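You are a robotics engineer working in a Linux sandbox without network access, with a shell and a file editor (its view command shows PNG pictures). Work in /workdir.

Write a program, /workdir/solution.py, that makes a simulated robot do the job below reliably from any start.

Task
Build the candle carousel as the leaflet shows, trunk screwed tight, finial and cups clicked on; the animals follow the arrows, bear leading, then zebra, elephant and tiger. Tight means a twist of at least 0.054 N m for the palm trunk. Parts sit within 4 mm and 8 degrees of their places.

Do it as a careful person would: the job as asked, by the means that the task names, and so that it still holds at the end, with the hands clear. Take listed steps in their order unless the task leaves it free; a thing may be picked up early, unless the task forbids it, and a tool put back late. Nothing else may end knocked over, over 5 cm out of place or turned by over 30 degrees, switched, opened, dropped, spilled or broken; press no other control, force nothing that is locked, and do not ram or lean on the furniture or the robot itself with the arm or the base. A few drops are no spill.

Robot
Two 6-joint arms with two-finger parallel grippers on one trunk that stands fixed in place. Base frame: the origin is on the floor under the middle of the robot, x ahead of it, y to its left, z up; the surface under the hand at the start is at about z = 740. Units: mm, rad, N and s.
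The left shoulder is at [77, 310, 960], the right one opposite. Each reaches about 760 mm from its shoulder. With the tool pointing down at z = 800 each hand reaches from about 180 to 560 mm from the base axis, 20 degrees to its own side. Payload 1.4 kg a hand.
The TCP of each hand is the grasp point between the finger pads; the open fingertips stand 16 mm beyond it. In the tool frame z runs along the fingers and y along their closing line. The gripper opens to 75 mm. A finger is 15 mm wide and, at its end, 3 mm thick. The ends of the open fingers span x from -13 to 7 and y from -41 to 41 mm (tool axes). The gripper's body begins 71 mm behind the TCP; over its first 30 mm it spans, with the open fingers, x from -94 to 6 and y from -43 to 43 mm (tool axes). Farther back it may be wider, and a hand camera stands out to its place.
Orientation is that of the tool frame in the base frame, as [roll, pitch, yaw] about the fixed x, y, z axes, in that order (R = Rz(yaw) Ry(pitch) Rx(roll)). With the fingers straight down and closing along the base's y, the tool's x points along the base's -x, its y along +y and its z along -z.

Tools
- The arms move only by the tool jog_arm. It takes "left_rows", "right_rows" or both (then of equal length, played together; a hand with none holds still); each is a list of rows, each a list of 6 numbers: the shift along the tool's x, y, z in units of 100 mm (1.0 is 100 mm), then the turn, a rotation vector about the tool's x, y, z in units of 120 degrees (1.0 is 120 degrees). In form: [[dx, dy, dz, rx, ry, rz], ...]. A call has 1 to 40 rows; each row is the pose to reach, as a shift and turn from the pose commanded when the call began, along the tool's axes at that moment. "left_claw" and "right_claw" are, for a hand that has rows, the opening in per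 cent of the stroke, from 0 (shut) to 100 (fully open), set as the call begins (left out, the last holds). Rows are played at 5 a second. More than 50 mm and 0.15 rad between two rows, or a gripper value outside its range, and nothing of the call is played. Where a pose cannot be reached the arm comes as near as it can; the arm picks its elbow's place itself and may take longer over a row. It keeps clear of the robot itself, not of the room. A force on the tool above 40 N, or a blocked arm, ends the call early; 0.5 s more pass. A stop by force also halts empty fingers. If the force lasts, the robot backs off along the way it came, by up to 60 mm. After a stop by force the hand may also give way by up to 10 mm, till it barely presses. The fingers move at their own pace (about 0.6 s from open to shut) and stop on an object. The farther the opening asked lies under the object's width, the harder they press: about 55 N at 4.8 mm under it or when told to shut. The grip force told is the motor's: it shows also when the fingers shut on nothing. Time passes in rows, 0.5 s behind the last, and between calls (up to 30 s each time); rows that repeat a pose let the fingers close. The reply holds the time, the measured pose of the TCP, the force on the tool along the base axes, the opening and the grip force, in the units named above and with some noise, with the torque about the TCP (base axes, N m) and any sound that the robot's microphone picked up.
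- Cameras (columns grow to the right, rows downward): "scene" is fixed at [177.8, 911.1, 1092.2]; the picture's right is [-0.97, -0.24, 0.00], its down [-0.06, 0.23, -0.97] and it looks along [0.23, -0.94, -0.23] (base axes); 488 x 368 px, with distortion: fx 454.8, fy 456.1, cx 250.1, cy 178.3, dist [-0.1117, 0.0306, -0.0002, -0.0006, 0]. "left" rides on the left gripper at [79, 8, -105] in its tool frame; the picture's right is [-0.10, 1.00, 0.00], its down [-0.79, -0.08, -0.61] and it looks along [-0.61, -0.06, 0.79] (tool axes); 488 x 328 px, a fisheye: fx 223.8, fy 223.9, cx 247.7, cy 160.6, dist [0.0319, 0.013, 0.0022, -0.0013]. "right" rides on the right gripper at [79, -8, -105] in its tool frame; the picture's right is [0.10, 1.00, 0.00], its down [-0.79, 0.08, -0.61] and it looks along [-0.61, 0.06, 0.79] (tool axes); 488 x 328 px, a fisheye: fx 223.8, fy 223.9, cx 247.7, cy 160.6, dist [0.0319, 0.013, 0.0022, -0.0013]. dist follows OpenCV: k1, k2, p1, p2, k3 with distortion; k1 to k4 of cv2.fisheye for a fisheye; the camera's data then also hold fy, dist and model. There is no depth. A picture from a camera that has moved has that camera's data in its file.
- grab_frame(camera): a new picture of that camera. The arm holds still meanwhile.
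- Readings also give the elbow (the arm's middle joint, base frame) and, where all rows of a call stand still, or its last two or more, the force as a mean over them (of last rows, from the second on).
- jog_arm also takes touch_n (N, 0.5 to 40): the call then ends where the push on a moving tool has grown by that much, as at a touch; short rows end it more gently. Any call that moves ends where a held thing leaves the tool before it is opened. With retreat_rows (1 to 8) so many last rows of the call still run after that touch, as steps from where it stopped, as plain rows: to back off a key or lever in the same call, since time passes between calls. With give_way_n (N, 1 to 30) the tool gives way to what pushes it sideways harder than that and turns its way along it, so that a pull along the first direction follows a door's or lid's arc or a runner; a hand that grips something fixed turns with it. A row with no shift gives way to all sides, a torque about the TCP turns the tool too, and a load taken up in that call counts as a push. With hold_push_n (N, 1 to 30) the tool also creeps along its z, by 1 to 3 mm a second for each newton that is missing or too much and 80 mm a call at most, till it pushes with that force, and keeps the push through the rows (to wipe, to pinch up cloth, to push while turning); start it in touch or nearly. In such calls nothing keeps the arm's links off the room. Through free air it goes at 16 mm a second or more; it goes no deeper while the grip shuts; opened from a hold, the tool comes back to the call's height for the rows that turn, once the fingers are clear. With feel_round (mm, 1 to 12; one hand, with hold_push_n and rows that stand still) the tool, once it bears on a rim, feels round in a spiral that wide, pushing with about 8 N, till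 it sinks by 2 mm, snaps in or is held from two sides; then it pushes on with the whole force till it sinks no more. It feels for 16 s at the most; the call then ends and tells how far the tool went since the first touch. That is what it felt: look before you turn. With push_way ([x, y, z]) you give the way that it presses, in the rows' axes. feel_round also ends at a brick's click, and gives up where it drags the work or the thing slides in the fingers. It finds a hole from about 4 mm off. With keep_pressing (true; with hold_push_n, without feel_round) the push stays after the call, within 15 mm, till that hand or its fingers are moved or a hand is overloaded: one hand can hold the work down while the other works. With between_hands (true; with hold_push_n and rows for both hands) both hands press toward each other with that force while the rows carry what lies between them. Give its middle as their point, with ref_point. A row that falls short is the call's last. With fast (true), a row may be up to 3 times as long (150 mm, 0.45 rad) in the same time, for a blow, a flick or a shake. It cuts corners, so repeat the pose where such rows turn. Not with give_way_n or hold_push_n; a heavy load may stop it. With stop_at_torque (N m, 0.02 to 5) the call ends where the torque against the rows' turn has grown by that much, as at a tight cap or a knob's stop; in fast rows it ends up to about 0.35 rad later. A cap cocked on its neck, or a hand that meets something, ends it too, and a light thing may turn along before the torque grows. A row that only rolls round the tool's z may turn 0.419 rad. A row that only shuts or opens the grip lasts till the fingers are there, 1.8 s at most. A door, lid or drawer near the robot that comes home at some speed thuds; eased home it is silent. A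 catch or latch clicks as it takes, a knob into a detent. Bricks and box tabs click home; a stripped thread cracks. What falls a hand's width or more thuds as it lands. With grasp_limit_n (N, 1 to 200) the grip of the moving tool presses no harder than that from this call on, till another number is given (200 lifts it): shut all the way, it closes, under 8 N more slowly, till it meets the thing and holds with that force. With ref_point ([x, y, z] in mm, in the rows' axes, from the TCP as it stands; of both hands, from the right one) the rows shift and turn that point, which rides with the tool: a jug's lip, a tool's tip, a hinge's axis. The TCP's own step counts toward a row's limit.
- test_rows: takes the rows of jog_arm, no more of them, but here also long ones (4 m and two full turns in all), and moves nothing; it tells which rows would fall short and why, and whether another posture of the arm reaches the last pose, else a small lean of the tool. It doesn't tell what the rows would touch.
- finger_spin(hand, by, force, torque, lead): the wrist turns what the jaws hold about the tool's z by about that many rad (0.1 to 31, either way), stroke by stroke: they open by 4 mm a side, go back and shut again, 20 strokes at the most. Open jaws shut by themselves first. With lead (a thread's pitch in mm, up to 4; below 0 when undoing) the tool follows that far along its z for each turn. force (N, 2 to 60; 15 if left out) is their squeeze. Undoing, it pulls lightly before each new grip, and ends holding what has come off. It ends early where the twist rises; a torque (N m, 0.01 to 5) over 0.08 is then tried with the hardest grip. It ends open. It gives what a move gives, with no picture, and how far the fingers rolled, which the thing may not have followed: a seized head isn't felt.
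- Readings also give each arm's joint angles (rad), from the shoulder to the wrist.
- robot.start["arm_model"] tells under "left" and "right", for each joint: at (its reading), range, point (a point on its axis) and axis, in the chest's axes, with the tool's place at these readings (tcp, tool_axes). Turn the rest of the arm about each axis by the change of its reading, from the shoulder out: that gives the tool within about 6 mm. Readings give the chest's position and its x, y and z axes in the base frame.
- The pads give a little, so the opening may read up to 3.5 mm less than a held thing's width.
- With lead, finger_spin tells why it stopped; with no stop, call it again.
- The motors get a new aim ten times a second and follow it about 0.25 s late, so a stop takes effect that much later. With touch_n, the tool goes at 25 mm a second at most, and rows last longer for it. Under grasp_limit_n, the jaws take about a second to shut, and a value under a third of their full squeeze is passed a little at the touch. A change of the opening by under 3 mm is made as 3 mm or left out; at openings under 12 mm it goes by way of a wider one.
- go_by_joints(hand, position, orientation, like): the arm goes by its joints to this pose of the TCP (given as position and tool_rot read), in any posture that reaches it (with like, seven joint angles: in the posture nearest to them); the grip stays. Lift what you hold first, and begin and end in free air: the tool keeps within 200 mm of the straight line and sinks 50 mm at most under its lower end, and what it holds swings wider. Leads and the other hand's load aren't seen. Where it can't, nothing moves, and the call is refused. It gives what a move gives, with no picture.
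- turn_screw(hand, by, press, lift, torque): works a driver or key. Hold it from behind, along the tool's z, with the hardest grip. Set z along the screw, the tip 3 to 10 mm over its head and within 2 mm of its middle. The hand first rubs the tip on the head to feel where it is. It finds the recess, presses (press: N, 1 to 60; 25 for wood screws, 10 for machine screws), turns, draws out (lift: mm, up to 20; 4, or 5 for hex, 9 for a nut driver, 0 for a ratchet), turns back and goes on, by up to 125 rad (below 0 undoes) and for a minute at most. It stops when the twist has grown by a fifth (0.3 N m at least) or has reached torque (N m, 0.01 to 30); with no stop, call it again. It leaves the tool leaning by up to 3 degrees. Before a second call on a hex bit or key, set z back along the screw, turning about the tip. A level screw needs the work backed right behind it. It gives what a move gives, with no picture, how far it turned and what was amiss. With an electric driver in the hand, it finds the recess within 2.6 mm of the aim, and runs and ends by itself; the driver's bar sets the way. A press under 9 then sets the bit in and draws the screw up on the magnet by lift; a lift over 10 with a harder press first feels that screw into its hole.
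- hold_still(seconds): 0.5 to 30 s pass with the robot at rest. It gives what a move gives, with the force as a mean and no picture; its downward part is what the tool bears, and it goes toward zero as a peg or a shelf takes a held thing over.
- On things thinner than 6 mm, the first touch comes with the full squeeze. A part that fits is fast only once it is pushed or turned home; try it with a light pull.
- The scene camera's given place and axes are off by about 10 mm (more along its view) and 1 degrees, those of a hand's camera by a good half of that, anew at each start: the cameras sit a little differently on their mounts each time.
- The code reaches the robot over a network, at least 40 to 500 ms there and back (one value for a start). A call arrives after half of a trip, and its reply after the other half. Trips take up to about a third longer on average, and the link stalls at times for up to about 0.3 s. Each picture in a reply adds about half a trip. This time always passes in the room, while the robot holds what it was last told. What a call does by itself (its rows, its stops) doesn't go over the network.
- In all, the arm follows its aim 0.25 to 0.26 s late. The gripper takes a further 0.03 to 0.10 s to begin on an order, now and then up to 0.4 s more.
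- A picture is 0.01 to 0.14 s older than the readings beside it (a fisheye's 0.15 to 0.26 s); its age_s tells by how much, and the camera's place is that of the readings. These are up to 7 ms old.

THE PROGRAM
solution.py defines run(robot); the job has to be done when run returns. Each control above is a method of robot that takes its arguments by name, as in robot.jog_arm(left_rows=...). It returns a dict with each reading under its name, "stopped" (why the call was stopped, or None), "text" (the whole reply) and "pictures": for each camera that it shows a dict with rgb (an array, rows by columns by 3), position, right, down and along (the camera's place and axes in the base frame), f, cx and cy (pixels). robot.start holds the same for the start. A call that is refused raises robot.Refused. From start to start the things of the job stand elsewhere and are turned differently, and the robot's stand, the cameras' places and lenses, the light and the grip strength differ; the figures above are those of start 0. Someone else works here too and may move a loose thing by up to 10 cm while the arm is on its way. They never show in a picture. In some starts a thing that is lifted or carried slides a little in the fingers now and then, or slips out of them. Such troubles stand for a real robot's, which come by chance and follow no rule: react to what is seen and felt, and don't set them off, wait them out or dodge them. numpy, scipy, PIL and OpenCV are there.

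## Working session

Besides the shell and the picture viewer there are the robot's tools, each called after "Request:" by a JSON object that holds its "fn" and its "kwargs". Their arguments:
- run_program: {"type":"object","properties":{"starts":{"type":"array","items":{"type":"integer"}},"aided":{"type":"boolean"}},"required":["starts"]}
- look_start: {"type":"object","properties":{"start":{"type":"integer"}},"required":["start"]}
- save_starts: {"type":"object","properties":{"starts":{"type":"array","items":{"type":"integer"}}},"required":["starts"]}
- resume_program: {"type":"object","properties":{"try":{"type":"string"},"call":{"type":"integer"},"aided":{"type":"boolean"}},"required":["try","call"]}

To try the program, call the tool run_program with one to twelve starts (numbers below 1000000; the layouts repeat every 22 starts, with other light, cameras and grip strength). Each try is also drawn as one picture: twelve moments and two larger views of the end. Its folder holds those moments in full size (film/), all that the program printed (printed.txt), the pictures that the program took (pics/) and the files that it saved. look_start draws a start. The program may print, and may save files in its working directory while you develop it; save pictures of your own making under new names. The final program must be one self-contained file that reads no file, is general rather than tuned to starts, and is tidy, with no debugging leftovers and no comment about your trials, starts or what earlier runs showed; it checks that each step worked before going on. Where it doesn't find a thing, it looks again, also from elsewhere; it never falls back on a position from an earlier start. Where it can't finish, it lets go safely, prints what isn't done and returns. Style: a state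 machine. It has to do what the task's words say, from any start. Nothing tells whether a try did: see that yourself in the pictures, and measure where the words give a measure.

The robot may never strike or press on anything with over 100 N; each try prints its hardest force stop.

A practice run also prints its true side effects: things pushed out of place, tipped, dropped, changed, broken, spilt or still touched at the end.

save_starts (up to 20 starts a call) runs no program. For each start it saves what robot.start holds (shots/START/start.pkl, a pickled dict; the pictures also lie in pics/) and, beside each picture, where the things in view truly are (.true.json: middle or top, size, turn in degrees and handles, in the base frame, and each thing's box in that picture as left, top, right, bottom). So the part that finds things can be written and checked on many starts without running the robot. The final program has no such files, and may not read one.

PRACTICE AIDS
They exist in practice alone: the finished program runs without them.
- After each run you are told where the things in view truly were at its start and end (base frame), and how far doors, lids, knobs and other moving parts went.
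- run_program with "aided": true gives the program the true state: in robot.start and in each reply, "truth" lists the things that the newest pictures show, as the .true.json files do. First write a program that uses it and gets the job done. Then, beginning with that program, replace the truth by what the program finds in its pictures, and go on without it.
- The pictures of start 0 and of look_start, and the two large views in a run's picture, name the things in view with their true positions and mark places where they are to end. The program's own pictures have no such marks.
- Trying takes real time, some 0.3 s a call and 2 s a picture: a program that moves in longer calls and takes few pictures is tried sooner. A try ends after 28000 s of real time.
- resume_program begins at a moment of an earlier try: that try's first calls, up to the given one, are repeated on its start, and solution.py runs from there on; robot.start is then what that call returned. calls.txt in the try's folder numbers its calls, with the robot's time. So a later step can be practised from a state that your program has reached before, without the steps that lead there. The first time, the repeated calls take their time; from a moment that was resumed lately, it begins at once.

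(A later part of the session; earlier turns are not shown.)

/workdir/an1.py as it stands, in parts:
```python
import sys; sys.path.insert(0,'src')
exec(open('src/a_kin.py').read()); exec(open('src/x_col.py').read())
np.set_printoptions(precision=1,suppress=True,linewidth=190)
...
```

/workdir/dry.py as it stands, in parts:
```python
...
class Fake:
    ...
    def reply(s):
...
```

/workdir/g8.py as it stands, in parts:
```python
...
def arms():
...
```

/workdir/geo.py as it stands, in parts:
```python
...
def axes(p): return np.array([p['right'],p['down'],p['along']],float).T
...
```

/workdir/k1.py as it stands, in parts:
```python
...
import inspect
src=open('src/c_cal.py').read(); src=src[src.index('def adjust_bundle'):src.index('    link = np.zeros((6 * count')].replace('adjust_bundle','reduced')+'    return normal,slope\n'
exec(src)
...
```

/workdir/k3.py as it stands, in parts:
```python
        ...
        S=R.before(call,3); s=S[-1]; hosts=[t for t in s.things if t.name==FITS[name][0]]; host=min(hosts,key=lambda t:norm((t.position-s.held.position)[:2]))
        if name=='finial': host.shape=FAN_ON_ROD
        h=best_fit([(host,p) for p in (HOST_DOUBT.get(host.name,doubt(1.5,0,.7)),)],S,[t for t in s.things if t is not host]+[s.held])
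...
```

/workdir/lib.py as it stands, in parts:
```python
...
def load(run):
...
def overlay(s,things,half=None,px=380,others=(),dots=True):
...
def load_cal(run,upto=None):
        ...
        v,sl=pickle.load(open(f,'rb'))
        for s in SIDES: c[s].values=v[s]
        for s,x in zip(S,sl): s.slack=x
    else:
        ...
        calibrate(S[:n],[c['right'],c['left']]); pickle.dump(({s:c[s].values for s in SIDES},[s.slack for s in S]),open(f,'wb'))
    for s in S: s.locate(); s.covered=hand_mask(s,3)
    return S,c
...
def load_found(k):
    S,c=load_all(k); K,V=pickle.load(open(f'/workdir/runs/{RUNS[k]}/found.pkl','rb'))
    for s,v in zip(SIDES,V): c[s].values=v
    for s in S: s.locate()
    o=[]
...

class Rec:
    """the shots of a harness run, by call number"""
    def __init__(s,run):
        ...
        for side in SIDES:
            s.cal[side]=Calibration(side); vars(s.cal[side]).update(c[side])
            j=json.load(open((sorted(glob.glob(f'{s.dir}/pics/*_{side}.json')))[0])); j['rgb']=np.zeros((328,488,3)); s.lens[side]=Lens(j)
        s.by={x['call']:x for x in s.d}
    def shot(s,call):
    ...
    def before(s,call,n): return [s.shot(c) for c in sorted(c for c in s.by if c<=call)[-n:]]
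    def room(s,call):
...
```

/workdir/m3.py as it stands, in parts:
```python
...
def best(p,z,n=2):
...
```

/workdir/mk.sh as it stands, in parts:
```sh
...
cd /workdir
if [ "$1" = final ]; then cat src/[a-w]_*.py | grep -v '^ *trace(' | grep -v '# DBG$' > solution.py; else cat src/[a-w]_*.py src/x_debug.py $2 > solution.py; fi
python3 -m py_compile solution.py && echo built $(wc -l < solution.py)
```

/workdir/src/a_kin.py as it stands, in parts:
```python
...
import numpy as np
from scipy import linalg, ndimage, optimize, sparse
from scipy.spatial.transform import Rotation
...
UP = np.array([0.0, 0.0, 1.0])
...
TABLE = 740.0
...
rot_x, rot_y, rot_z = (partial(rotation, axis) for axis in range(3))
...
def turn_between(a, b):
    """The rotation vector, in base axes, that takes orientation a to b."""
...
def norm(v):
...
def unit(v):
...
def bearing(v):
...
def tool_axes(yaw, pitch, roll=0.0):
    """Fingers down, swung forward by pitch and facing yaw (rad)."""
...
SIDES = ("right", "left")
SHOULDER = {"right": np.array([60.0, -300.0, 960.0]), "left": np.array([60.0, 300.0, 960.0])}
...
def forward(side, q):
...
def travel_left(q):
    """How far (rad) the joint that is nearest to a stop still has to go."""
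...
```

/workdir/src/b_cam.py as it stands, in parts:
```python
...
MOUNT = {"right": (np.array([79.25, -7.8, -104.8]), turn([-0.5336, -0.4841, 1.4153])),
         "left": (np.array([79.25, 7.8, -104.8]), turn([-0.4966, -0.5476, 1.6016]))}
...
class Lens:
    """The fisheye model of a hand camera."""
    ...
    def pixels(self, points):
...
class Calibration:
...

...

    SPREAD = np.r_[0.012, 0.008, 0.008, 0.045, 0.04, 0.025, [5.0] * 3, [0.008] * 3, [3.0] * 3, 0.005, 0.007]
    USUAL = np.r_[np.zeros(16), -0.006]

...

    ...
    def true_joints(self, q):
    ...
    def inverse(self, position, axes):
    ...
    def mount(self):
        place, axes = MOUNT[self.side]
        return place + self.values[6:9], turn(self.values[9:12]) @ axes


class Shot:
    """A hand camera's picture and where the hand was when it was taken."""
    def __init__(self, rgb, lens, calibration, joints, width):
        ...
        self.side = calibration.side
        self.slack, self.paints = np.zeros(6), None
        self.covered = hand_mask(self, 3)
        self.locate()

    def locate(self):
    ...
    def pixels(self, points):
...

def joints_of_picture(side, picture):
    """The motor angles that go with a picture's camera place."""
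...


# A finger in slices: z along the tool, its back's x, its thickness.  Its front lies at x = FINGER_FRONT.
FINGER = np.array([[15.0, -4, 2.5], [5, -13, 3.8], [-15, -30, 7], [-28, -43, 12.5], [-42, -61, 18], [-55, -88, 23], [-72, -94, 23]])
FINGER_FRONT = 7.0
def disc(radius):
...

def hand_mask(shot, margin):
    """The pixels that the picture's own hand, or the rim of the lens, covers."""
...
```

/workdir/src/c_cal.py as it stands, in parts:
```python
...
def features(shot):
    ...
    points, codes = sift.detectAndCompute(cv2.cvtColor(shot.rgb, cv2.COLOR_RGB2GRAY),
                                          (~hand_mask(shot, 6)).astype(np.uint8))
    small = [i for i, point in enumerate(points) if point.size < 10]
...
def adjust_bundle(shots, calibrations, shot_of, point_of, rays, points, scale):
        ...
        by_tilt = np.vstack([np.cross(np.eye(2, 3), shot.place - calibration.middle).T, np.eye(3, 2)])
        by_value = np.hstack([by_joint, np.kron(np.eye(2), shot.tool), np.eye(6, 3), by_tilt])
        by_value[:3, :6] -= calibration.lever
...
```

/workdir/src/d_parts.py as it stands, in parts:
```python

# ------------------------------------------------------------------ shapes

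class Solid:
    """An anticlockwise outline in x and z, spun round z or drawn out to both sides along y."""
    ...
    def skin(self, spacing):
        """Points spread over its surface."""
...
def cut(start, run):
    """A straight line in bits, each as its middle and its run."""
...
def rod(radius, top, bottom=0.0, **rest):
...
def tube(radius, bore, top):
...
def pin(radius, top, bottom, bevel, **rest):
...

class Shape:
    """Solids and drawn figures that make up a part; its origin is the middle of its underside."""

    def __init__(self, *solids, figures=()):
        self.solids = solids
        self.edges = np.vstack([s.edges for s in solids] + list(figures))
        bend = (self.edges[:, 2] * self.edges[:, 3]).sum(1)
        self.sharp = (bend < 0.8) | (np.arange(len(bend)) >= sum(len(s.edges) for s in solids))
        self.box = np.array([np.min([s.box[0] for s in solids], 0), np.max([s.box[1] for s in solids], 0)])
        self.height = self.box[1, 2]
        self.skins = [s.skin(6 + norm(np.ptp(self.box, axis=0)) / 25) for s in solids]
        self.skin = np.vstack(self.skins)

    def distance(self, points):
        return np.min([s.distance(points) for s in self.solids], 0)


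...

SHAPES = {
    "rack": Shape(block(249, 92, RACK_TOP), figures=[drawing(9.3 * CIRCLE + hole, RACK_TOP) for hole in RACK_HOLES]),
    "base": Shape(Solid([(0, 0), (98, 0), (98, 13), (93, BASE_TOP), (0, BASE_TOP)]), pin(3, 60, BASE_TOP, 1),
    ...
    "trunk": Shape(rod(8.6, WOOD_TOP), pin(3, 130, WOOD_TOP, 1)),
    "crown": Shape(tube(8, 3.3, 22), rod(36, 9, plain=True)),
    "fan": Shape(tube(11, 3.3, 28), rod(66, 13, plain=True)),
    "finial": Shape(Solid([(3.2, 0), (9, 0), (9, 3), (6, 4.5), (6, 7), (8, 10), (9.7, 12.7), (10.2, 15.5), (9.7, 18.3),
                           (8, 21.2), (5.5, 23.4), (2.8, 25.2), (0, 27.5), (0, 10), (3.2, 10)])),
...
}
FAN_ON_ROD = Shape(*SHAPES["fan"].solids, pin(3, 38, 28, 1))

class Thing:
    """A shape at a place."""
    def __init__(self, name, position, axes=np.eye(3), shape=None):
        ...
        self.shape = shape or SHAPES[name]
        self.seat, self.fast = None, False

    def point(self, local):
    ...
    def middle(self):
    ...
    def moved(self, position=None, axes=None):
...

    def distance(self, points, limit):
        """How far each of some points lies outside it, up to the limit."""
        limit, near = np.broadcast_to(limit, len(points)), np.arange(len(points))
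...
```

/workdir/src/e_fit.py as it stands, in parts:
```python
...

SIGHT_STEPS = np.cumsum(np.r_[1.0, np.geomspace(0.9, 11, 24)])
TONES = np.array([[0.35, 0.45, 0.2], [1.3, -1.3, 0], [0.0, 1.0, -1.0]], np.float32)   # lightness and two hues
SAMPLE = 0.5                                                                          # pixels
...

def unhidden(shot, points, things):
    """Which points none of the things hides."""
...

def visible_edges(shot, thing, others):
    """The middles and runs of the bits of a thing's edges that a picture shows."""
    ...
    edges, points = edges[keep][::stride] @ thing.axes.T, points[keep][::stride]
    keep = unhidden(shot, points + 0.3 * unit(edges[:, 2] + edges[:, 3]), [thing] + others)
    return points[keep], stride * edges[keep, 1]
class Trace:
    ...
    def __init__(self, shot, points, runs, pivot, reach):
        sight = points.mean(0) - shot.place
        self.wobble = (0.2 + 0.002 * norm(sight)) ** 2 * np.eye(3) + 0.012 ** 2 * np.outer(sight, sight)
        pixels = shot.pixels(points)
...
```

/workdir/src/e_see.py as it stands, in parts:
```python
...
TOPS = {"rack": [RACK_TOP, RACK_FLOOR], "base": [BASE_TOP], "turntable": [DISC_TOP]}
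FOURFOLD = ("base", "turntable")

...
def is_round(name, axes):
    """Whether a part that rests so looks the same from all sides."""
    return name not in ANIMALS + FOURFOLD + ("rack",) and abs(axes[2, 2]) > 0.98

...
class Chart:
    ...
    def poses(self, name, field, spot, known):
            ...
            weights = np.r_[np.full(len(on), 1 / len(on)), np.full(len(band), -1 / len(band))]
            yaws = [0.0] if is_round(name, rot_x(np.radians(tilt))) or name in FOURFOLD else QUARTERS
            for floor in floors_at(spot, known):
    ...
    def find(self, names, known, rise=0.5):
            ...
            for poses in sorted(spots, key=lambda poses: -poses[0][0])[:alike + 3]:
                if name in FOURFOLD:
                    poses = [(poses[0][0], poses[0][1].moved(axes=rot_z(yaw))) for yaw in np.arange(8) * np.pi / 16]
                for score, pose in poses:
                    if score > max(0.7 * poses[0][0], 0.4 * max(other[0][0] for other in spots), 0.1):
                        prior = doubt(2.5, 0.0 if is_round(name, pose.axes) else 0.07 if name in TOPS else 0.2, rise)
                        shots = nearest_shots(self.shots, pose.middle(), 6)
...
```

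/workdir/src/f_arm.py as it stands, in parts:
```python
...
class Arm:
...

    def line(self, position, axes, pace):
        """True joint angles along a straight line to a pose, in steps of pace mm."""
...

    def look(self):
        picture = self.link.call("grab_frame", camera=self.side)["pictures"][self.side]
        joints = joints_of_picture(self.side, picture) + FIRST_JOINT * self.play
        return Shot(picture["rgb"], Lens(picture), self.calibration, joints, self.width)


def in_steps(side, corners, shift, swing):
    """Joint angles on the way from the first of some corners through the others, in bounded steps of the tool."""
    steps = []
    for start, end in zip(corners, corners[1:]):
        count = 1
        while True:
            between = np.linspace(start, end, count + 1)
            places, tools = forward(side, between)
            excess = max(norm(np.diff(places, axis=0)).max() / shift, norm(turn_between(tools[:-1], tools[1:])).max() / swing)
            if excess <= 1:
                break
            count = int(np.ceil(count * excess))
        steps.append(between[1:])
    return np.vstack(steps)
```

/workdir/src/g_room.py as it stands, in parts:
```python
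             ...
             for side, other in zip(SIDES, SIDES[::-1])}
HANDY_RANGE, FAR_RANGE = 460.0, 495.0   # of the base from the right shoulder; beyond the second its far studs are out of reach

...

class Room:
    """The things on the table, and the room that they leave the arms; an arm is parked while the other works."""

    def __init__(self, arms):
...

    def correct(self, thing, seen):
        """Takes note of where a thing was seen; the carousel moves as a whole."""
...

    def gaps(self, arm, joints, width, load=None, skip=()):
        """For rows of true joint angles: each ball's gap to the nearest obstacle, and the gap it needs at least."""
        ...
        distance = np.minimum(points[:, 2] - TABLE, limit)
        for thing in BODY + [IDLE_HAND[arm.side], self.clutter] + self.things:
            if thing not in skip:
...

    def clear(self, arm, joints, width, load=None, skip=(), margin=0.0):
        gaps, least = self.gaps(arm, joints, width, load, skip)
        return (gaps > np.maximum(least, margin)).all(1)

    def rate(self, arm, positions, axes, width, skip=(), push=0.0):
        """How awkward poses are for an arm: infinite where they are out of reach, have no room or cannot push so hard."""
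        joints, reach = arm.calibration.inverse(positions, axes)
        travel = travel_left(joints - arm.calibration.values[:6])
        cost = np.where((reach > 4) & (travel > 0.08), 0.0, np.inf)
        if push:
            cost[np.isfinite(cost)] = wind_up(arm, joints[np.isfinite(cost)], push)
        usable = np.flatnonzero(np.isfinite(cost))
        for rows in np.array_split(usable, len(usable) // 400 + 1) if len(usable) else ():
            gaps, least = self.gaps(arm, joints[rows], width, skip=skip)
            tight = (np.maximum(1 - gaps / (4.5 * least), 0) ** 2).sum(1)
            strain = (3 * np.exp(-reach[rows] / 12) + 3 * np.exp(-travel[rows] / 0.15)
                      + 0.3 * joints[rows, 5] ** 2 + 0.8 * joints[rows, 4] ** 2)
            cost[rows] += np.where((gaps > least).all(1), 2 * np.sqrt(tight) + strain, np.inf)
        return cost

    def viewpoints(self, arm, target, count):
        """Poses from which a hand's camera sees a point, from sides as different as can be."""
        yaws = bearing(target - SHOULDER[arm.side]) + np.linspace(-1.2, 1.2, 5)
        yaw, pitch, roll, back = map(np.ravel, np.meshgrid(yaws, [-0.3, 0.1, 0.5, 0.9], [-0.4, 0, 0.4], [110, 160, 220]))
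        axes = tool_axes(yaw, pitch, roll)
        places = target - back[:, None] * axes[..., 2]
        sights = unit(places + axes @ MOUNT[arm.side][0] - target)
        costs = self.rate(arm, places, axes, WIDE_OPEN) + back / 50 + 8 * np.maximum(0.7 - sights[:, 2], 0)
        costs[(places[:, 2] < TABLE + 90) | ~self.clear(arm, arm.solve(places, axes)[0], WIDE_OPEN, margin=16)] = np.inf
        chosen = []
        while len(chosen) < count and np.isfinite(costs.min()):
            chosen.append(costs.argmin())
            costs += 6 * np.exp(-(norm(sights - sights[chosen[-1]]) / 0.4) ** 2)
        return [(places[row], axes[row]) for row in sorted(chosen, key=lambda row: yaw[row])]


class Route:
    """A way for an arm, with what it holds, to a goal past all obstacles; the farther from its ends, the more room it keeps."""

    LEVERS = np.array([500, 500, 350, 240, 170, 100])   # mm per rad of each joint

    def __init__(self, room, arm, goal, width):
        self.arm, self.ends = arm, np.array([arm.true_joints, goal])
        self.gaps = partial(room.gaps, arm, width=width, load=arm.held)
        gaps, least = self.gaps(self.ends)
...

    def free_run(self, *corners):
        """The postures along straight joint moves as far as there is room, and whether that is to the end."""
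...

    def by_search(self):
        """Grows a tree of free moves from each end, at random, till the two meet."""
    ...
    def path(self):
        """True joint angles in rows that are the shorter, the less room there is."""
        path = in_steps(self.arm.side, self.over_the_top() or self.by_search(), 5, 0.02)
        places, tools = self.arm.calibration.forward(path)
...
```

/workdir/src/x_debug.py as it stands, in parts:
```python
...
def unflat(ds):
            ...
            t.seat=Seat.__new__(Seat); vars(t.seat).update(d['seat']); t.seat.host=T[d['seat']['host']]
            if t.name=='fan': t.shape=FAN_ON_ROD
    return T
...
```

View /workdir/v/a.png

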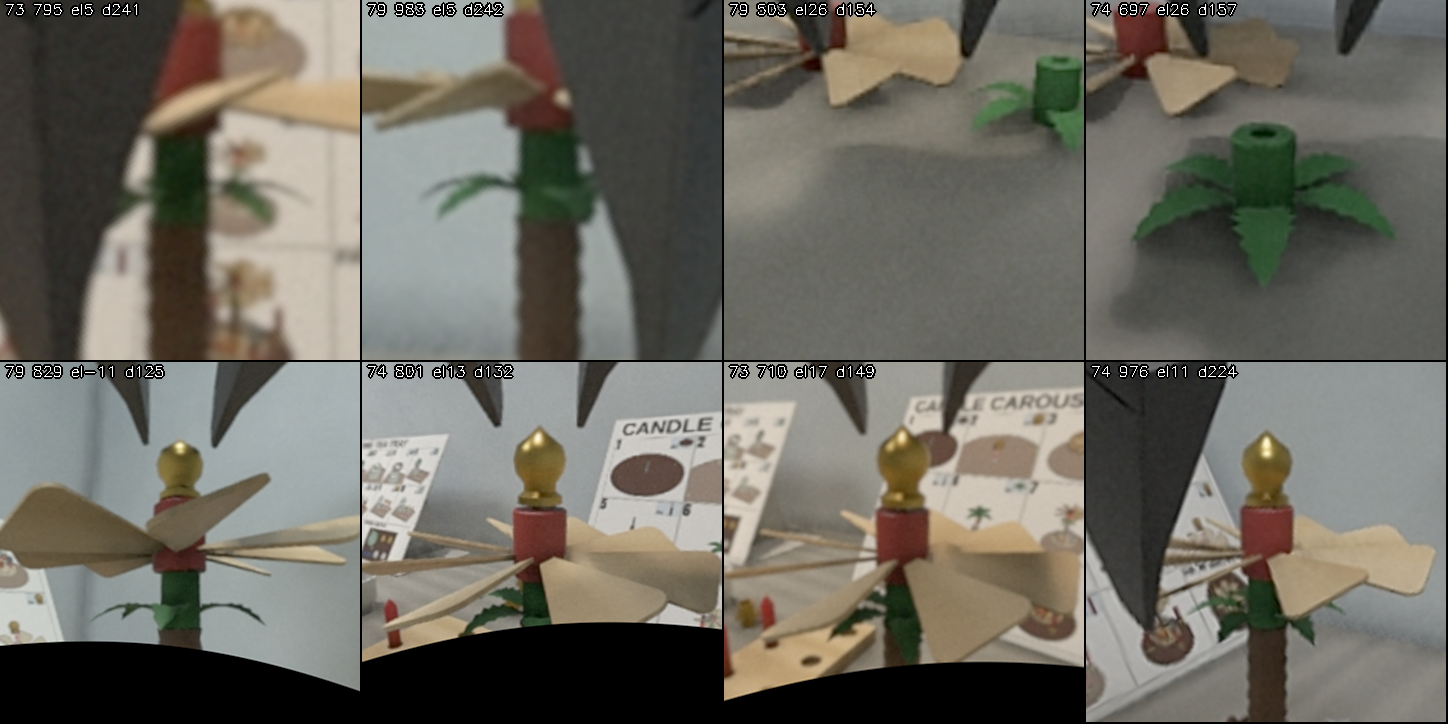

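```bash
cd /workdir && export OMP_NUM_THREADS=1; rm -rf src_old3; cp -r src src_old3; python3 - <<'E'
import re
def sub(f,a,b,n=1):
    s=open(f).read(); assert a in s,(f,a); open(f,'w').write(s.replace(a,b) if n==0 else s.replace(a,b,n))
f='src/d_parts.py'
sub(f,'''class Shape:
    """Solids and drawn figures that make up a part; its origin is the middle of its underside."""

    def __init__(self, *solids, figures=()):
        self.solids = solids
        self.edges = np.vstack([s.edges for s in solids] + list(figures))
        bend = (self.edges[:, 2] * self.edges[:, 3]).sum(1)
        self.sharp = (bend < 0.8) | (np.arange(len(bend)) >= sum(len(s.edges) for s in solids))
        self.box = np.array([np.min([s.box[0] for s in solids], 0), np.max([s.box[1] for s in solids], 0)])
        self.height = self.box[1, 2]
        self.skins = [s.skin(6 + norm(np.ptp(self.box, axis=0)) / 25) for s in solids]
        self.skin = np.vstack(self.skins)

    def distance(self, points):
        return np.min([s.distance(points) for s in self.solids], 0)
''','''def vanes(count, half_rim, tilt):
    """The rims of thin vanes round the z axis, from half of one rim as radius, half width and height."""
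    radius, across, height = np.vstack([half_rim, np.multiply(half_rim, [1, -1, 1])[::-1]]).T
    rim = np.stack([radius, across * np.cos(tilt), height + across * np.sin(tilt)], 1)
    return rim @ rot_z(np.arange(count) * 2 * np.pi / count).mT


class Shape:
    """Solids, drawn figures and thin sheets that make up a part; its origin is the middle of its underside.

    Its bulk is room that it takes up without filling it.
    """

    def __init__(self, *solids, figures=(), sheets=np.zeros((0, 3, 3)), bulk=()):
        self.solids, self.opaque, self.sheets = solids + bulk, solids, sheets
        rims = [[[p, r, UP, -UP] for a, b in zip(rim, rim[1:]) for p, r in cut(a, b - a)] for rim in sheets]
        self.edges = np.vstack([s.edges for s in solids] + list(figures) + rims)
        bend = (self.edges[:, 2] * self.edges[:, 3]).sum(1)
        self.sharp = (bend < 0.8) | (np.arange(len(bend)) >= sum(len(s.edges) for s in solids))
        self.box = np.array([np.min([s.box[0] for s in self.solids], 0), np.max([s.box[1] for s in self.solids], 0)])
        self.height = self.box[1, 2]
        self.skins = [s.skin(6 + norm(np.ptp(self.box, axis=0)) / 25) for s in self.solids]
        self.skin = np.vstack(self.skins)

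    def distance(self, points):
        return np.min([s.distance(points) for s in self.solids], 0)

    def hides(self, points, ways):
        """Which points it hides from a camera that lies these ways from them."""
        sight = points[:, None] + ways[:, None] * SIGHT_STEPS[:, None]
        near = ((sight > self.box[0]) & (sight < self.box[1])).all(-1)
        near[near] = np.min([s.distance(sight[near]) for s in self.opaque], 0) < -0.2
        return near.any(1) | screened(self.sheets, points, ways)


def screened(sheets, points, ways):
    """Which of some rays meet a thin sheet."""
    middles = np.repeat(sheets.mean(1), sheets.shape[1], 0)
    a, b = (corners.reshape(-1, 3) - middles for corners in (sheets, np.roll(sheets, 1, 1)))
    to_plane = np.linalg.inv(np.stack([a, b, np.cross(a, b)], -1) + 1e-6 * np.eye(3))
    starts, runs = (points - middles[:, None]) @ to_plane.mT, ways @ to_plane.mT
    lengths = -starts[..., 2] / (runs[..., 2] + 1e-12)
    u, v, _ = np.moveaxis(starts + lengths[..., None] * runs, -1, 0)
    return ((lengths > 2) & (u >= 0) & (v >= 0) & (u + v <= 1)).any(0)
''')
sub(f,'''class Solid:''','''SIGHT_STEPS = np.cumsum(np.r_[1.0, np.geomspace(0.9, 11, 24)])   # where a line of sight is tried for what hides a point


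class Solid:''')
sub(f,'''# ------------------------------------------------------------------ shapes
''','''# ------------------------------------------------------------------ shapes
''')
sub(f,'''    "crown": Shape(tube(8, 3.3, 22), rod(36, 9, plain=True)),
    "fan": Shape(tube(11, 3.3, 28), rod(66, 13, plain=True)),
''','''    "crown": Shape(tube(8, 3.3, 22), sheets=vanes(6, LEAF, 0.0), bulk=(rod(36, 9, plain=True),)),
    "fan": Shape(tube(11, 3.3, 28), sheets=vanes(8, BLADE, 0.5), bulk=(rod(66, 15, plain=True),)),
''')
sub(f,'''FAN_ON_ROD = Shape(*SHAPES["fan"].solids, pin(3, 38, 28, 1))''',
'''# On the trunk these two spin freely, so their vanes count as discs.
SEATED_SHAPES = {"crown": Shape(*SHAPES["crown"].solids), "fan": Shape(*SHAPES["fan"].solids, pin(3, 38, 28, 1))}''')
sub(f,'''
SHAPES = {''','''LEAF = [(8.5, 2.0, 8.5), (13, 4.5, 9.0), (19, 5.8, 8.5), (27, 4.2, 6.0), (35, 0.3, 2.0)]
BLADE = [(11.5, 2.5, 8), (60, 13.5, 8), (64.5, 12.5, 8), (66, 9, 8)]

SHAPES = {''')
sub(f,'''    def distance(self, points, limit):
        """How far each''','''    def hides(self, points, ways):
        return self.shape.hides((points - self.position) @ self.axes, ways @ self.axes)

    def distance(self, points, limit):
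        """How far each''')
f='src/e_fit.py'
sub(f,'''SIGHT_STEPS = np.cumsum(np.r_[1.0, np.geomspace(0.9, 11, 24)])
''','')
s=open(f).read(); a=s.index('def unhidden'); b=s.index('def visible_edges')
s=s[:a]+'''def unhidden(place, points, things):
    """Which points none of the things hides from a camera's place."""
    seen, ways = np.ones(len(points), bool), unit(place - points)
    for thing in things:
        offsets = thing.middle() - points
        aside = offsets - ways * np.clip((offsets * ways).sum(1), 0, SIGHT_STEPS[-1])[:, None]
        rows = np.flatnonzero(seen & (norm(aside) < norm(np.ptp(thing.shape.box, axis=0)) / 2))
        if len(rows):
            seen[rows] = ~thing.hides(points[rows], ways[rows])
    return seen


'''+s[b:]
s=s.replace('keep = unhidden(shot, points','keep = unhidden(shot.place, points')
open(f,'w').write(s)
# mount
f='src/b_cam.py'
s=open(f).read(); a=s.index('def joints_of_picture'); b=s.index('# A finger in slices')
s=s[:a]+'''def joints_of_picture(side, reply):
    """The motor angles that go with a reply's picture; its camera's axes are steadier than the other readings."""
    picture = reply["pictures"][side]
    tool = np.array([picture["right"], picture["down"], picture["along"]]).T @ MOUNT[side][1].T
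    return inverse(side, np.array(reply[side + "_position"]), Rotation.from_matrix(tool).as_matrix())[0]


'''+s[b:]
s=s.replace('return place + self.values[6:9], turn','return place + axes @ self.values[6:9], turn').replace('[5.0] * 3, [0.008] * 3','3.5, 3.5, 9.0, [0.008] * 3')
open(f,'w').write(s)
sub('src/c_cal.py','np.kron(np.eye(2), shot.tool), np.eye(6, 3)','linalg.block_diag(shot.axes, shot.tool), np.eye(6, 3)')
sub('src/x_debug.py',"if t.name=='fan': t.shape=FAN_ON_ROD","t.shape=SEATED_SHAPES.get(t.name,t.shape)")
sub('lib.py',"vars(s.cal[side]).update(c[side])\n","vars(s.cal[side]).update(c[side])\n            if os.path.basename(s.dir)<'049': s.cal[side].values[6:9]=s.cal[side].values[6:9]@MOUNT[side][1]\n")
sub('lib.py',"        for s in SIDES: c[s].values=v[s]\n","        for s in SIDES: c[s].values=v[s]; v[s][6:9]=v[s][6:9]@MOUNT[s][1]\n")
sub('lib.py',"    for s,v in zip(SIDES,V): c[s].values=v\n","    for s,v in zip(SIDES,V): c[s].values=v; v[6:9]=v[6:9]@MOUNT[s][1]\n")
sub('k3.py','FAN_ON_ROD',"SEATED_SHAPES['fan']")
E
cat > l3.py <<'E'
# fit the vanes' dimensions
from lib import *
name=sys.argv[1]; fold={'crown':6,'fan':8}[name]
G=[]
for run in ('67','69','71','72','73','74','76','79','83','84'):
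    R=Rec(run); L=open(R.dir+'/log.txt').read().split('\n')
    calls=[int(l.split()[0]) for l in L if ' sight %s '%name in l and float(l.split()[-2])>0.6 and ' 7' in l.split(']')[0][-7:]][:1]
    for c in calls:
        S=R.before(c,3); t=[t for t in S[-1].things if t.name==name][0]; G.append([S,t])
def mk(p):
    if name=='fan':
        z,tilt,w0,w1,r1,c1,c2=p; return Shape(tube(11,3.3,28),sheets=vanes(8,[(11.5,w0,z),(r1-c1,w1,z),(r1-.3*c1,w1-.25*c2,z),(r1,w1-c2,z)],tilt/20),bulk=(rod(66,15,plain=True),))
    return Shape(tube(8,3.3,22),sheets=vanes(6,[(8.5,p[0],p[1]),(13,p[2],p[3]),(19,p[4],p[5]),(27,p[6],p[7]),(p[8],.3,p[9])],0.),bulk=(rod(36,9,plain=True),))
def refit(sh,first):
    for g in G:
        t=Thing(name,g[1].position,g[1].axes,sh)
        c=[fit(t.moved(axes=rot_z(a)@t.axes),g[0],doubt(1.5,.12,.4)) for a in (np.arange(4)*np.pi/2/fold if first else [0])]
        g[1]=max(c,key=lambda s:s.match)
    return np.array([g[1].match for g in G])
def score(sh):
    tot=0
    for S,t in G:
        t=Thing(name,t.position,t.axes,sh)
        for s in S:
            P,r=visible_edges(s,t,[])
            if len(P)>8:
                T=Trace(s,P,r,t.position,4); tot+=T.nearest(np.zeros(6),W)[1]@T.weights/T.weights.sum()
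    return tot/len(G)/3
if name=='fan':
    for tilt in (10,-10):
        p=np.array([8,tilt,2.5,13.5,66,6,4.5]); G0=[list(g) for g in G]; m=refit(mk(p),True); print(tilt,m)
        if tilt==10: best=(m.mean(),p,[list(g) for g in G])
        elif m.mean()>best[0]: best=(m.mean(),p,G)
        G=G0
    _,p,G=best
else:
    p=np.array([2,8.5,4.5,9,5.8,8.5,4.2,6,35,2.]); print(refit(mk(p),True))
for step,W in ((1,1.6),(.6,1.2),(.4,1.),(.25,.8)):
    b=score(mk(p))
    for k in range(len(p)):
        for d in (step,-step):
            while True:
                q=p.copy(); q[k]+=d; s=score(mk(q))
                if s>b: b,p=s,q
                else: break
    print(p,b,refit(mk(p),False),flush=True)
ims=[overlay(s,[g[1]],half=45 if name=='crown' else 75,px=360) for g in G[:2] for s in g[0][1:]]
pickle.dump(ims,open('v/%s.pkl'%name,'wb'))
E
time python3 l3.py fan; time python3 l3.py crown; python3 -c "
from lib import *
sheet('v/a.png',pickle.load(open('v/fan.pkl','rb'))+pickle.load(open('v/crown.pkl','rb')),4)"
```

```text
10 [0.46 0.56 0.48 0.47 0.45 0.59 0.52]
-10 [0.43 0.52 0.42 0.42 0.4  0.5  0.44]
[ 9.   8.   4.5 14.5 66.   7.   4.5] 0.7287341229870075 [0.76 0.79 0.79 0.82 0.78 0.84 0.86]
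[ 9.   7.4  4.5 14.5 66.   5.8  3.3] 0.8485899845639168 [0.8  0.82 0.8  0.85 0.81 0.86 0.88]
[ 9.   7.4  4.5 14.5 66.   5.8  3.3] 0.810117072494139 [0.8  0.82 0.8  0.84 0.81 0.86 0.88]
[ 9.    7.15  4.5  14.75 66.    5.8   3.55] 0.7526327369128247 [0.8  0.83 0.8  0.83 0.82 0.86 0.85]
[0.53 0.58 0.64 0.51 0.6  0.58]
[ 4.   6.5  5.5  9.   6.8  9.5  5.2  8.  35.   3. ] 0.7178771864467249 [0.78 0.66 0.78 0.81 0.78 0.82]
[ 2.8  6.5  5.5  9.   6.8  9.5  5.2  8.  35.   3. ] 0.6732056311619927 [0.79 0.66 0.79 0.83 0.8  0.83]
[ 2.4  6.5  5.9  9.   6.8  9.9  5.2  8.  35.4  2.6] 0.6386779869316601 [0.8  0.66 0.79 0.84 0.81 0.84]
[ 2.9   6.75  5.65  9.    6.8   9.9   5.2   8.   35.65  2.6 ] 0.5885787882054945 [0.81 0.67 0.8  0.84 0.81 0.85]
real	0m9.868s
user	0m9.602s
sys	0m0.153s

real	0m7.628s
user	0m7.428s
sys	0m0.082s
```

View /workdir/v/a.png

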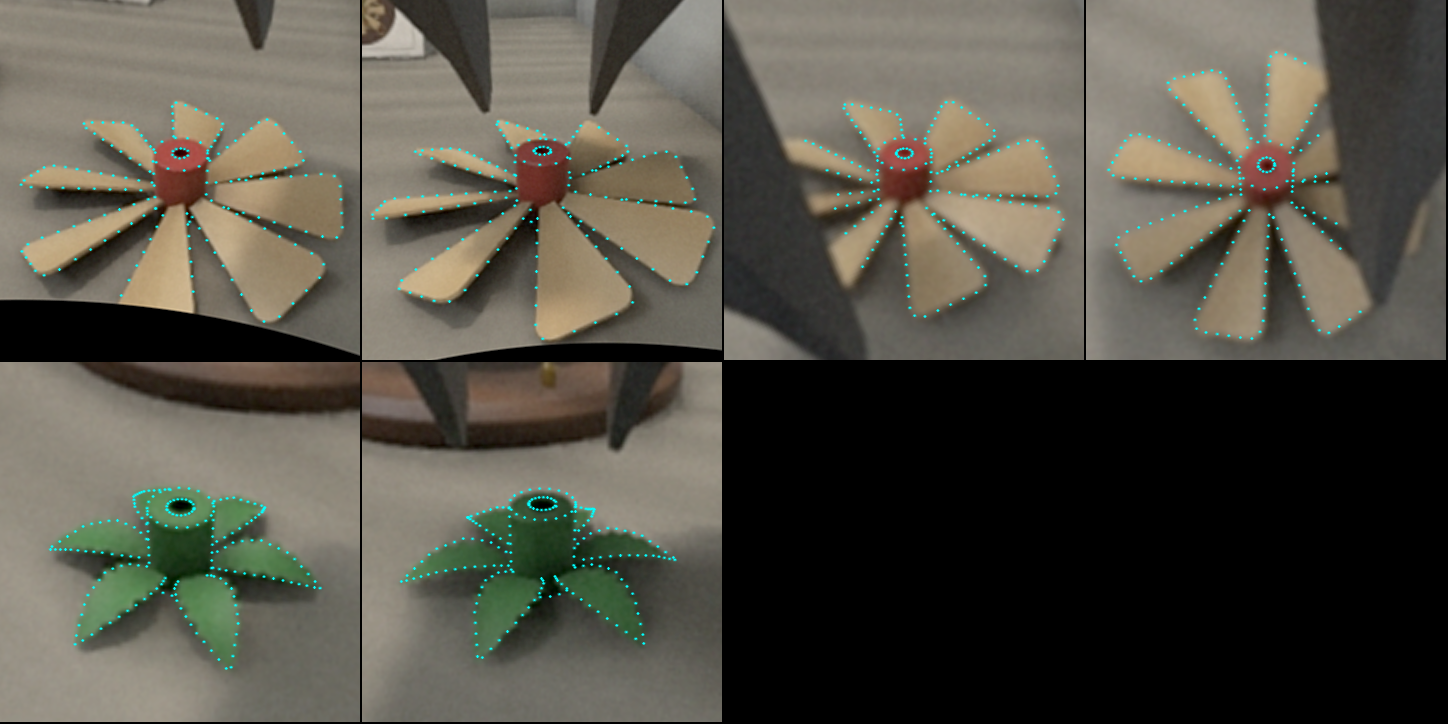

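```bash
cd /workdir && export OMP_NUM_THREADS=1; cat > ed.py <<'E'
def sub(f,a,b,n=1):
    f='/workdir/src/'+f if not f.startswith('/') else f
    s=open(f).read(); assert a in s,(f,a); open(f,'w').write(s.replace(a,b) if n==0 else s.replace(a,b,n))
def between(f,a,b,new):
    f='/workdir/src/'+f; s=open(f).read(); i=s.index(a); j=s.index(b,i+1) if b else len(s); open(f,'w').write(s[:i]+new+s[j:])
E
python3 - <<'E'
from ed import *
f='d_parts.py'
between(f,'LEAF = ','SHAPES = {','''LEAF = [(8.5, 2.9, 6.8), (13, 5.6, 9), (19, 6.8, 9.9), (27, 5.2, 8), (35.6, 0.3, 2.6)]
BLADE = [(11.5, 4.5, 9), (60.2, 14.7, 9), (64.3, 13.8, 9), (66, 11.2, 9)]

''')
sub(f,'vanes(8, BLADE, 0.5), bulk=(rod(66, 15,','vanes(8, BLADE, 0.36), bulk=(rod(66, 13,')
sub(f,'self.seat, self.fast = None, False','self.seat, self.fast, self.sought = None, False, False')

f='b_cam.py'
sub(f,'''        self.slack, self.paints = np.zeros(6), None
        self.covered = hand_mask(self, 3)
        self.locate()
''','''        self.slack, self.paints, self.doubt = np.zeros(6), None, np.zeros((3, 3))
        self.locate()
        self.covered = hand_mask(self, self, 3)
''')
between(f,'def hand_mask',None,'''def hand_mask(shot, hand, margin, fingers=(-1, 1)):
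    """The pixels of a picture that a hand, with these of its fingers, or the rim of the lens covers."""
    blocks = [[(x, y, z) for x in np.linspace(-94, 7, 4) for y in np.linspace(-45, 45, 7) for z in (-67, -100, -140)]]
    for side in fingers:
        for pair in zip(FINGER, FINGER[1:]):
            blocks.append([(x, side * (hand.width / 2 + y), z) for z, back, thick in pair
                           for x, y in ((FINGER_FRONT, 0), (FINGER_FRONT, thick), (back, 0), (back, 3))])
    mask = np.zeros(shot.rgb.shape[:2], np.uint8)
    for block in blocks:
        outline = cv2.convexHull(shot.pixels(hand.tcp + block @ hand.tool.T).astype(np.float32))
        cv2.fillConvexPoly(mask, np.round(outline * 16).astype(np.int32), 1, shift=4)
    rows, columns = np.ogrid[:mask.shape[0], :mask.shape[1]]
    mask |= np.hypot(columns - shot.lens.centre[0], rows - shot.lens.centre[1]) > 1.1 * shot.lens.focal[0]
    return cv2.dilate(mask, disc(margin)) > 0


def finger_sheets(hand):
    """The outlines of a hand's fingers in the room."""
    outline = np.r_[FINGER[:, 1::-1], [[FINGER_FRONT, FINGER[k, 0]] for k in (-1, 0)]]
    return hand.tcp + np.array([np.insert(outline, 1, side * (hand.width / 2 + 2), axis=1) for side in (-1, 1)]) @ hand.tool.T
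''')
sub('c_cal.py','hand_mask(shot, 6)','hand_mask(shot, shot, 6)')
sub('/workdir/lib.py','hand_mask(s,3)','hand_mask(s,s,3)')
f='e_fit.py'
sub(f,'self.wobble = (0.2 + 0.002','self.wobble = shot.doubt + (0.2 + 0.002')

f='e_see.py'
sub(f,'FOURFOLD = ("base", "turntable")','FOLDS = {"base": 4, "turntable": 4, "fan": 8, "crown": 6}   # how often a part repeats itself round its axis')
sub(f,'name not in ANIMALS + FOURFOLD + ("rack",)','name not in (*ANIMALS, *FOLDS, "rack")')
sub(f,'or name in FOURFOLD else','or name in FOLDS else')
sub(f,'''                if name in FOURFOLD:
                    poses = [(poses[0][0], poses[0][1].moved(axes=rot_z(yaw))) for yaw in np.arange(8) * np.pi / 16]
''','''                if name in FOLDS:
                    poses = [(poses[0][0], poses[0][1].moved(axes=rot_z(yaw))) for yaw in np.arange(0, 2 * np.pi / FOLDS[name], 0.2)]
''')
sub(f,'0.07 if name in TOPS else 0.2','0.07 if name in (*FOLDS, "rack") else 0.2')

f='f_arm.py'
between(f,'    def look(self):',None,'''    def look(self):
        """A picture, taken anew if the arm was not yet at rest."""
        for _ in range(5):
            before = self.tcp
            reply = self.link.call("grab_frame", camera=self.side)
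            if norm(self.tcp - before) < 2.0:
                break
            trace("moving", self.tcp - before)
            self.link.call("hold_still", seconds=0.5)
        picture, joints = reply["pictures"][self.side], joints_of_picture(self.side, reply)
        return Shot(picture["rgb"], Lens(picture), self.calibration, joints + FIRST_JOINT * self.play, self.width)


def in_steps(side, corners, shift, swing):
    """Joint angles on the way from the first of some corners through the others, in bounded steps of tool and joints."""
    steps = []
    for start, end in zip(corners, corners[1:]):
        count = int(np.abs(end - start)[:3].max() / swing * 1.3) + 1
        while True:
            between = np.linspace(start, end, count + 1)
            places, tools = forward(side, between)
            excess = max(norm(np.diff(places, axis=0)).max() / shift, norm(turn_between(tools[:-1], tools[1:])).max() / swing)
            if excess <= 1:
                break
            count = int(np.ceil(count * excess))
        steps.append(between[1:])
    return np.vstack(steps)
''')
sub(f,'''    def line(self, position, axes, pace):''','''    def within_reach(self, positions, axes):
        """Places of the TCP, drawn toward the shoulder as far as they must be."""
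        lack = np.maximum(4 - self.calibration.inverse(positions, axes)[1], 0)
        return positions + 1.2 * lack[..., None] * unit((SHOULDER[self.side] - positions) * [1, 1, 0])

    def line(self, position, axes, pace):''')

f='g_room.py'
sub(f,'''HANDY_RANGE, FAR_RANGE''','''HANDY_RANGE, FAR_RANGE''')
sub(f,'''class Room:
    """The things on the table, and the room that they leave the arms; an arm is parked while the other works."""
''','''class Bulk:
    """The room that an arm takes up as it stands, amply."""

    def __init__(self, arm):
        balls = np.vstack([hand_balls(arm.side, 0)[2 * len(FINGER_BALLS):], [[-5, 0, -5, 25], [-35, 0, -45, 40]]])
        links, radii = link_balls(arm.side, arm.true_joints[None])
        self.centres, self.radii = np.vstack([arm.tcp + balls[:, :3] @ arm.tool.T, links[0]]), np.r_[balls[:, 3], radii] + 15

    def distance(self, points, limit):
        low, high = self.centres.min(0) - self.radii.max(), self.centres.max(0) + self.radii.max()
        near, distance = norm(points - np.clip(points, low, high)) < limit, limit.copy()
        distance[near] = np.minimum((spatial.distance.cdist(points[near], self.centres) - self.radii).min(1), limit[near])
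        return distance


class Room:
    """The things on the table, and the room that they leave the arms; plans take the idle arm for parked."""
''')
sub('a_kin.py','optimize, sparse','optimize, sparse, spatial')
sub(f,'''    def correct(self, thing, seen):''','''    def others(self, thing):
        """All that could hide a thing."""
        return [other for other in self.things if other is not thing] + [arm.load() for arm in self.arms if arm.held]

    def other_arm(self, arm):
        """The other arm as it stands, and what it holds."""
        other = self.arms[arm is self.arms[0]]
        return [Bulk(other), other.load()] if other.held else [Bulk(other)]

    def correct(self, thing, seen):''')
sub(f,'def gaps(self, arm, joints, width, load=None, skip=()):','def gaps(self, arm, joints, width, load=None, skip=(), more=()):')
sub(f,'for thing in BODY + [IDLE_HAND[arm.side], self.clutter] + self.things:','for thing in (*BODY, *(more or [IDLE_HAND[arm.side]]), self.clutter, *self.things):')
between(f,'    def clear(self','class Route:','''    def clear(self, arm, joints, width, load=None, skip=(), margin=0.0):
        gaps, least = self.gaps(arm, joints, width, load, skip, self.other_arm(arm))
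        return (gaps > np.maximum(least, margin)).all(1)

    def rate(self, arm, positions, axes, width, skip=(), push=0.0, spare=1.0):
        """How awkward poses are for an arm: infinite where they are out of reach, have no room or cannot push so hard.

        Plans keep something to spare, for things turning out a little otherwise.
        """
        joints, reach = arm.calibration.inverse(positions, axes)
        travel = travel_left(joints - arm.calibration.values[:6])
        cost = np.where((reach > 2 + 2 * spare) & (travel > 0.045 + 0.035 * spare), 0.0, np.inf)
        if push:
            cost[np.isfinite(cost)] = wind_up(arm, joints[np.isfinite(cost)], push)
        usable = np.flatnonzero(np.isfinite(cost))
        for rows in np.array_split(usable, len(usable) // 400 + 1) if len(usable) else ():
            gaps, least = self.gaps(arm, joints[rows], width, skip=skip)
            tight = (np.maximum(1 - gaps / (4.5 * least), 0) ** 2).sum(1)
            strain = (3 * np.exp(-reach[rows] / 12) + 3 * np.exp(-travel[rows] / 0.15)
                      + 0.3 * joints[rows, 5] ** 2 + 0.8 * joints[rows, 4] ** 2)
            short = (least - gaps).max(1).clip(0)
            cost[rows] += np.where(short <= 1.3 * (1 - spare), 2 * np.sqrt(tight) + strain + 3 * short, np.inf)
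        return cost

    def viewpoints(self, arm, target, count, rating):
        """Poses from which a hand's camera sees a point, from sides as different as can be.

        The rating tells how poor some places of the camera are.
        """
        yaws = bearing(target - SHOULDER[arm.side]) + np.linspace(-1.5, 1.5, 7)
        yaw, pitch, roll, aside, far = map(np.ravel, np.meshgrid(yaws, [-0.3, 0.1, 0.5, 0.9, 1.25], [-0.45, 0, 0.45],
                                                                 [-0.8, 0, 0.8], [170, 220, 280, 350]))
        axes, (mount, camera_axes) = tool_axes(yaw, pitch, roll), MOUNT[arm.side]
        sights = -np.matvec(axes @ camera_axes, unit(np.outer(aside, [1, 0, 0]) + [0, -0.35, 1]))
        cameras = target + far[:, None] * sights
        places = cameras - axes @ mount
        costs = self.rate(arm, places, axes, WIDE_OPEN) + 2 * aside ** 2
        rows = np.flatnonzero(np.isfinite(costs) & (places[:, 2] > TABLE + 60) & (sights[:, 2] > 0))
        rows = rows[self.clear(arm, arm.solve(places[rows], axes[rows])[0], WIDE_OPEN, margin=16)] if len(rows) else rows
        costs, chosen = costs[rows] + rating(cameras[rows]), []
        while len(chosen) < min(count, len(rows)):
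            chosen.append(rows[costs.argmin()])
            costs += 6 * np.exp(-(norm(sights[rows] - sights[chosen[-1]]) / 0.5) ** 2)
        return [(places[row], axes[row]) for row in sorted(chosen, key=lambda row: bearing(sights[row] @ rot_z(yaws[3] + np.pi)))]

    def hidden_share(self, cameras, thing, near, blockers):
        """For some places of a camera, how much of a thing's edges near a point lies behind blockers or a full hand."""
        points = thing.point(thing.shape.edges[:, 0])
        points = points[norm(points - near) < max(60, np.percentile(norm(points - near), 20))]
        points = np.random.default_rng(0).choice(points, 24)
        origins, points = np.repeat(cameras, len(points), 0), np.tile(points, (len(cameras), 1))
        seen = unhidden(origins, points, blockers)
        for arm in self.arms:
            if arm.held:
                seen &= ~screened(finger_sheets(arm), points, unit(origins - points))
        return 1 - seen.reshape(len(cameras), 24).mean(1)


''')
sub(f,'self.gaps = partial(room.gaps, arm, width=width, load=arm.held)','self.gaps = partial(room.gaps, arm, width=width, load=arm.held, more=room.other_arm(arm))')
between(f,'    def free_run(self','    def by_search','''    def free_run(self, *corners, wary=False):
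        """The postures along straight joint moves as far as there is room, and whether that is to the end.

        A wary run needs its full room as soon as it goes sideways.
        """
        path = in_steps(self.arm.side, corners, 9, 0.06)
        places, tools = self.arm.calibration.forward(path)
        offsets, twists = places[:, None] - self.places, 70 * norm(norm(tools[:, None] - self.tools))
        more = 0.14 * (norm(offsets) + twists) + wary * (norm(offsets[..., :2]) + twists)
        need = np.minimum((self.floor + more[..., None]).min(1), 12)
        free = np.logical_and.accumulate((self.gaps(path)[0] > need).all(1))
        return path[free], free[-1]

    def over_the_top(self, wary):
        """Straight across, or up, across and down, no higher than need be."""
        near = norm(self.places[1] - self.places[0]) < 130
        for level in TABLE + np.r_[[0] * bool(near), 60:330:20]:
            rises = np.maximum(level - self.places[:, 2], 0)[:, None] * np.linspace(0, 1, 5)[:, None, None] * UP
            joints, reached = self.arm.solve(self.arm.within_reach(self.places + rises, self.tools), self.tools)
            corners = [self.ends[0], *joints[1:, 0], *joints[:0:-1, 1], self.ends[1]]
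            if reached[1:][rises[1:, :, 2] > 0].all() and self.free_run(*corners, wary=wary)[1]:
                return corners
        return None

''')
sub(f,'self.over_the_top() or self.by_search()','self.over_the_top(True) or self.over_the_top(False) or self.by_search()')
E
grep -n "others(room" src/*.py; grep -c "slipped" runs/048_*/log.txt; grep -h "left the tool" runs/048_*/log.txt | head
```

```text
src/j_stock.py:19:def others(room, thing):
src/j_stock.py:35:    seen = best_fit(guesses, shots, others(room, thing))
src/j_stock.py:56:    seen = best_fit(guesses, shots, others(room, part))
src/m_main.py:238:                room.correct(turntable, best_fit(guesses, shots, others(room, turntable)))
runs/048_start67/log.txt:1
runs/048_start69/log.txt:0
runs/048_start71/log.txt:0
runs/048_start72/log.txt:0
runs/048_start73/log.txt:0
runs/048_start74/log.txt:0
runs/048_start76/log.txt:0
runs/048_start79/log.txt:0
runs/048_start83/log.txt:0
runs/048_start84/log.txt:0
  77 CALL jog_arm stopped in row 5 (right hand): the held thing left the tool; the commanded pose is now the measured one None []
!! 77 pick: stopped in row 5 (right hand): the held thing left the tool; the commanded pose is now the measured one
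```

```bash
cd /workdir && export OMP_NUM_THREADS=1; grep -h " sight " runs/048_*/log.txt | python3 -c "
import sys,re,collections,numpy as np
D=collections.defaultdict(list)
for l in sys.stdin:
    w=l.split(); z=float(l.split(']')[0].split()[-1]); 
    if z<756 and w[2] not in('base',): D[w[2]].append((float(w[-2]),float(w[-1])))
for k,v in D.items(): print(k,len(v),' '.join('%d/%d'%(a*100,b*100) for a,b in sorted(v)[:22]))
"
```

```text
collar 15 49/79 49/82 52/84 53/71 77/89 79/83 80/90 83/90 84/83 84/90 84/93 84/95 86/89 86/93 87/95
bear 14 42/41 55/52 55/62 60/73 64/17 64/70 67/80 68/51 68/54 68/59 69/77 70/73 70/75 73/79
zebra 20 13/10 24/35 52/10 59/18 59/41 60/28 61/9 61/9 62/55 63/11 64/21 66/37 68/19 68/38 70/22 73/28 73/46 73/47 74/25 74/47
elephant 16 47/73 48/41 62/65 63/65 65/57 65/64 65/66 69/76 70/60 71/63 73/65 75/55 75/71 77/54 77/61 78/60
turntable 15 38/84 70/77 73/86 73/89 75/84 75/91 76/88 78/89 79/90 79/91 82/87 83/91 83/91 84/88 85/90
tiger 10 46/42 60/57 61/70 65/62 69/56 69/62 73/57 73/64 74/63 75/62
trunk 9 59/50 63/55 65/59 74/61 75/62 75/68 77/56 78/59 81/61
crown 14 20/0 51/49 60/48 61/49 62/49 62/49 64/49 65/50 66/49 68/49 75/47 80/46 81/47 81/47
fan 28 74/61 76/60 76/60 76/62 77/61 77/63 78/60 78/63 81/62 81/63 81/63 81/64 81/66 82/63 82/63 82/63 82/63 82/63 82/64 82/64 83/62 83/63
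rack 4 75/69 76/70 76/74 81/72
candle 35 69/75 69/76 70/77 74/67 75/70 75/71 76/70 76/71 76/71 76/72 76/72 76/72 76/73 76/73 77/71 77/74 77/75 77/76 77/79 78/65 78/73 78/74
cup 43 43/67 55/79 56/1 56/4 56/81 56/80 57/0 57/0 57/2 57/85 59/4 59/60 61/70 63/3 64/3 64/83 64/84 65/5 65/70 66/3 66/3 66/81
finial 6 75/88 77/83 78/84 81/89 81/92 83/84
```

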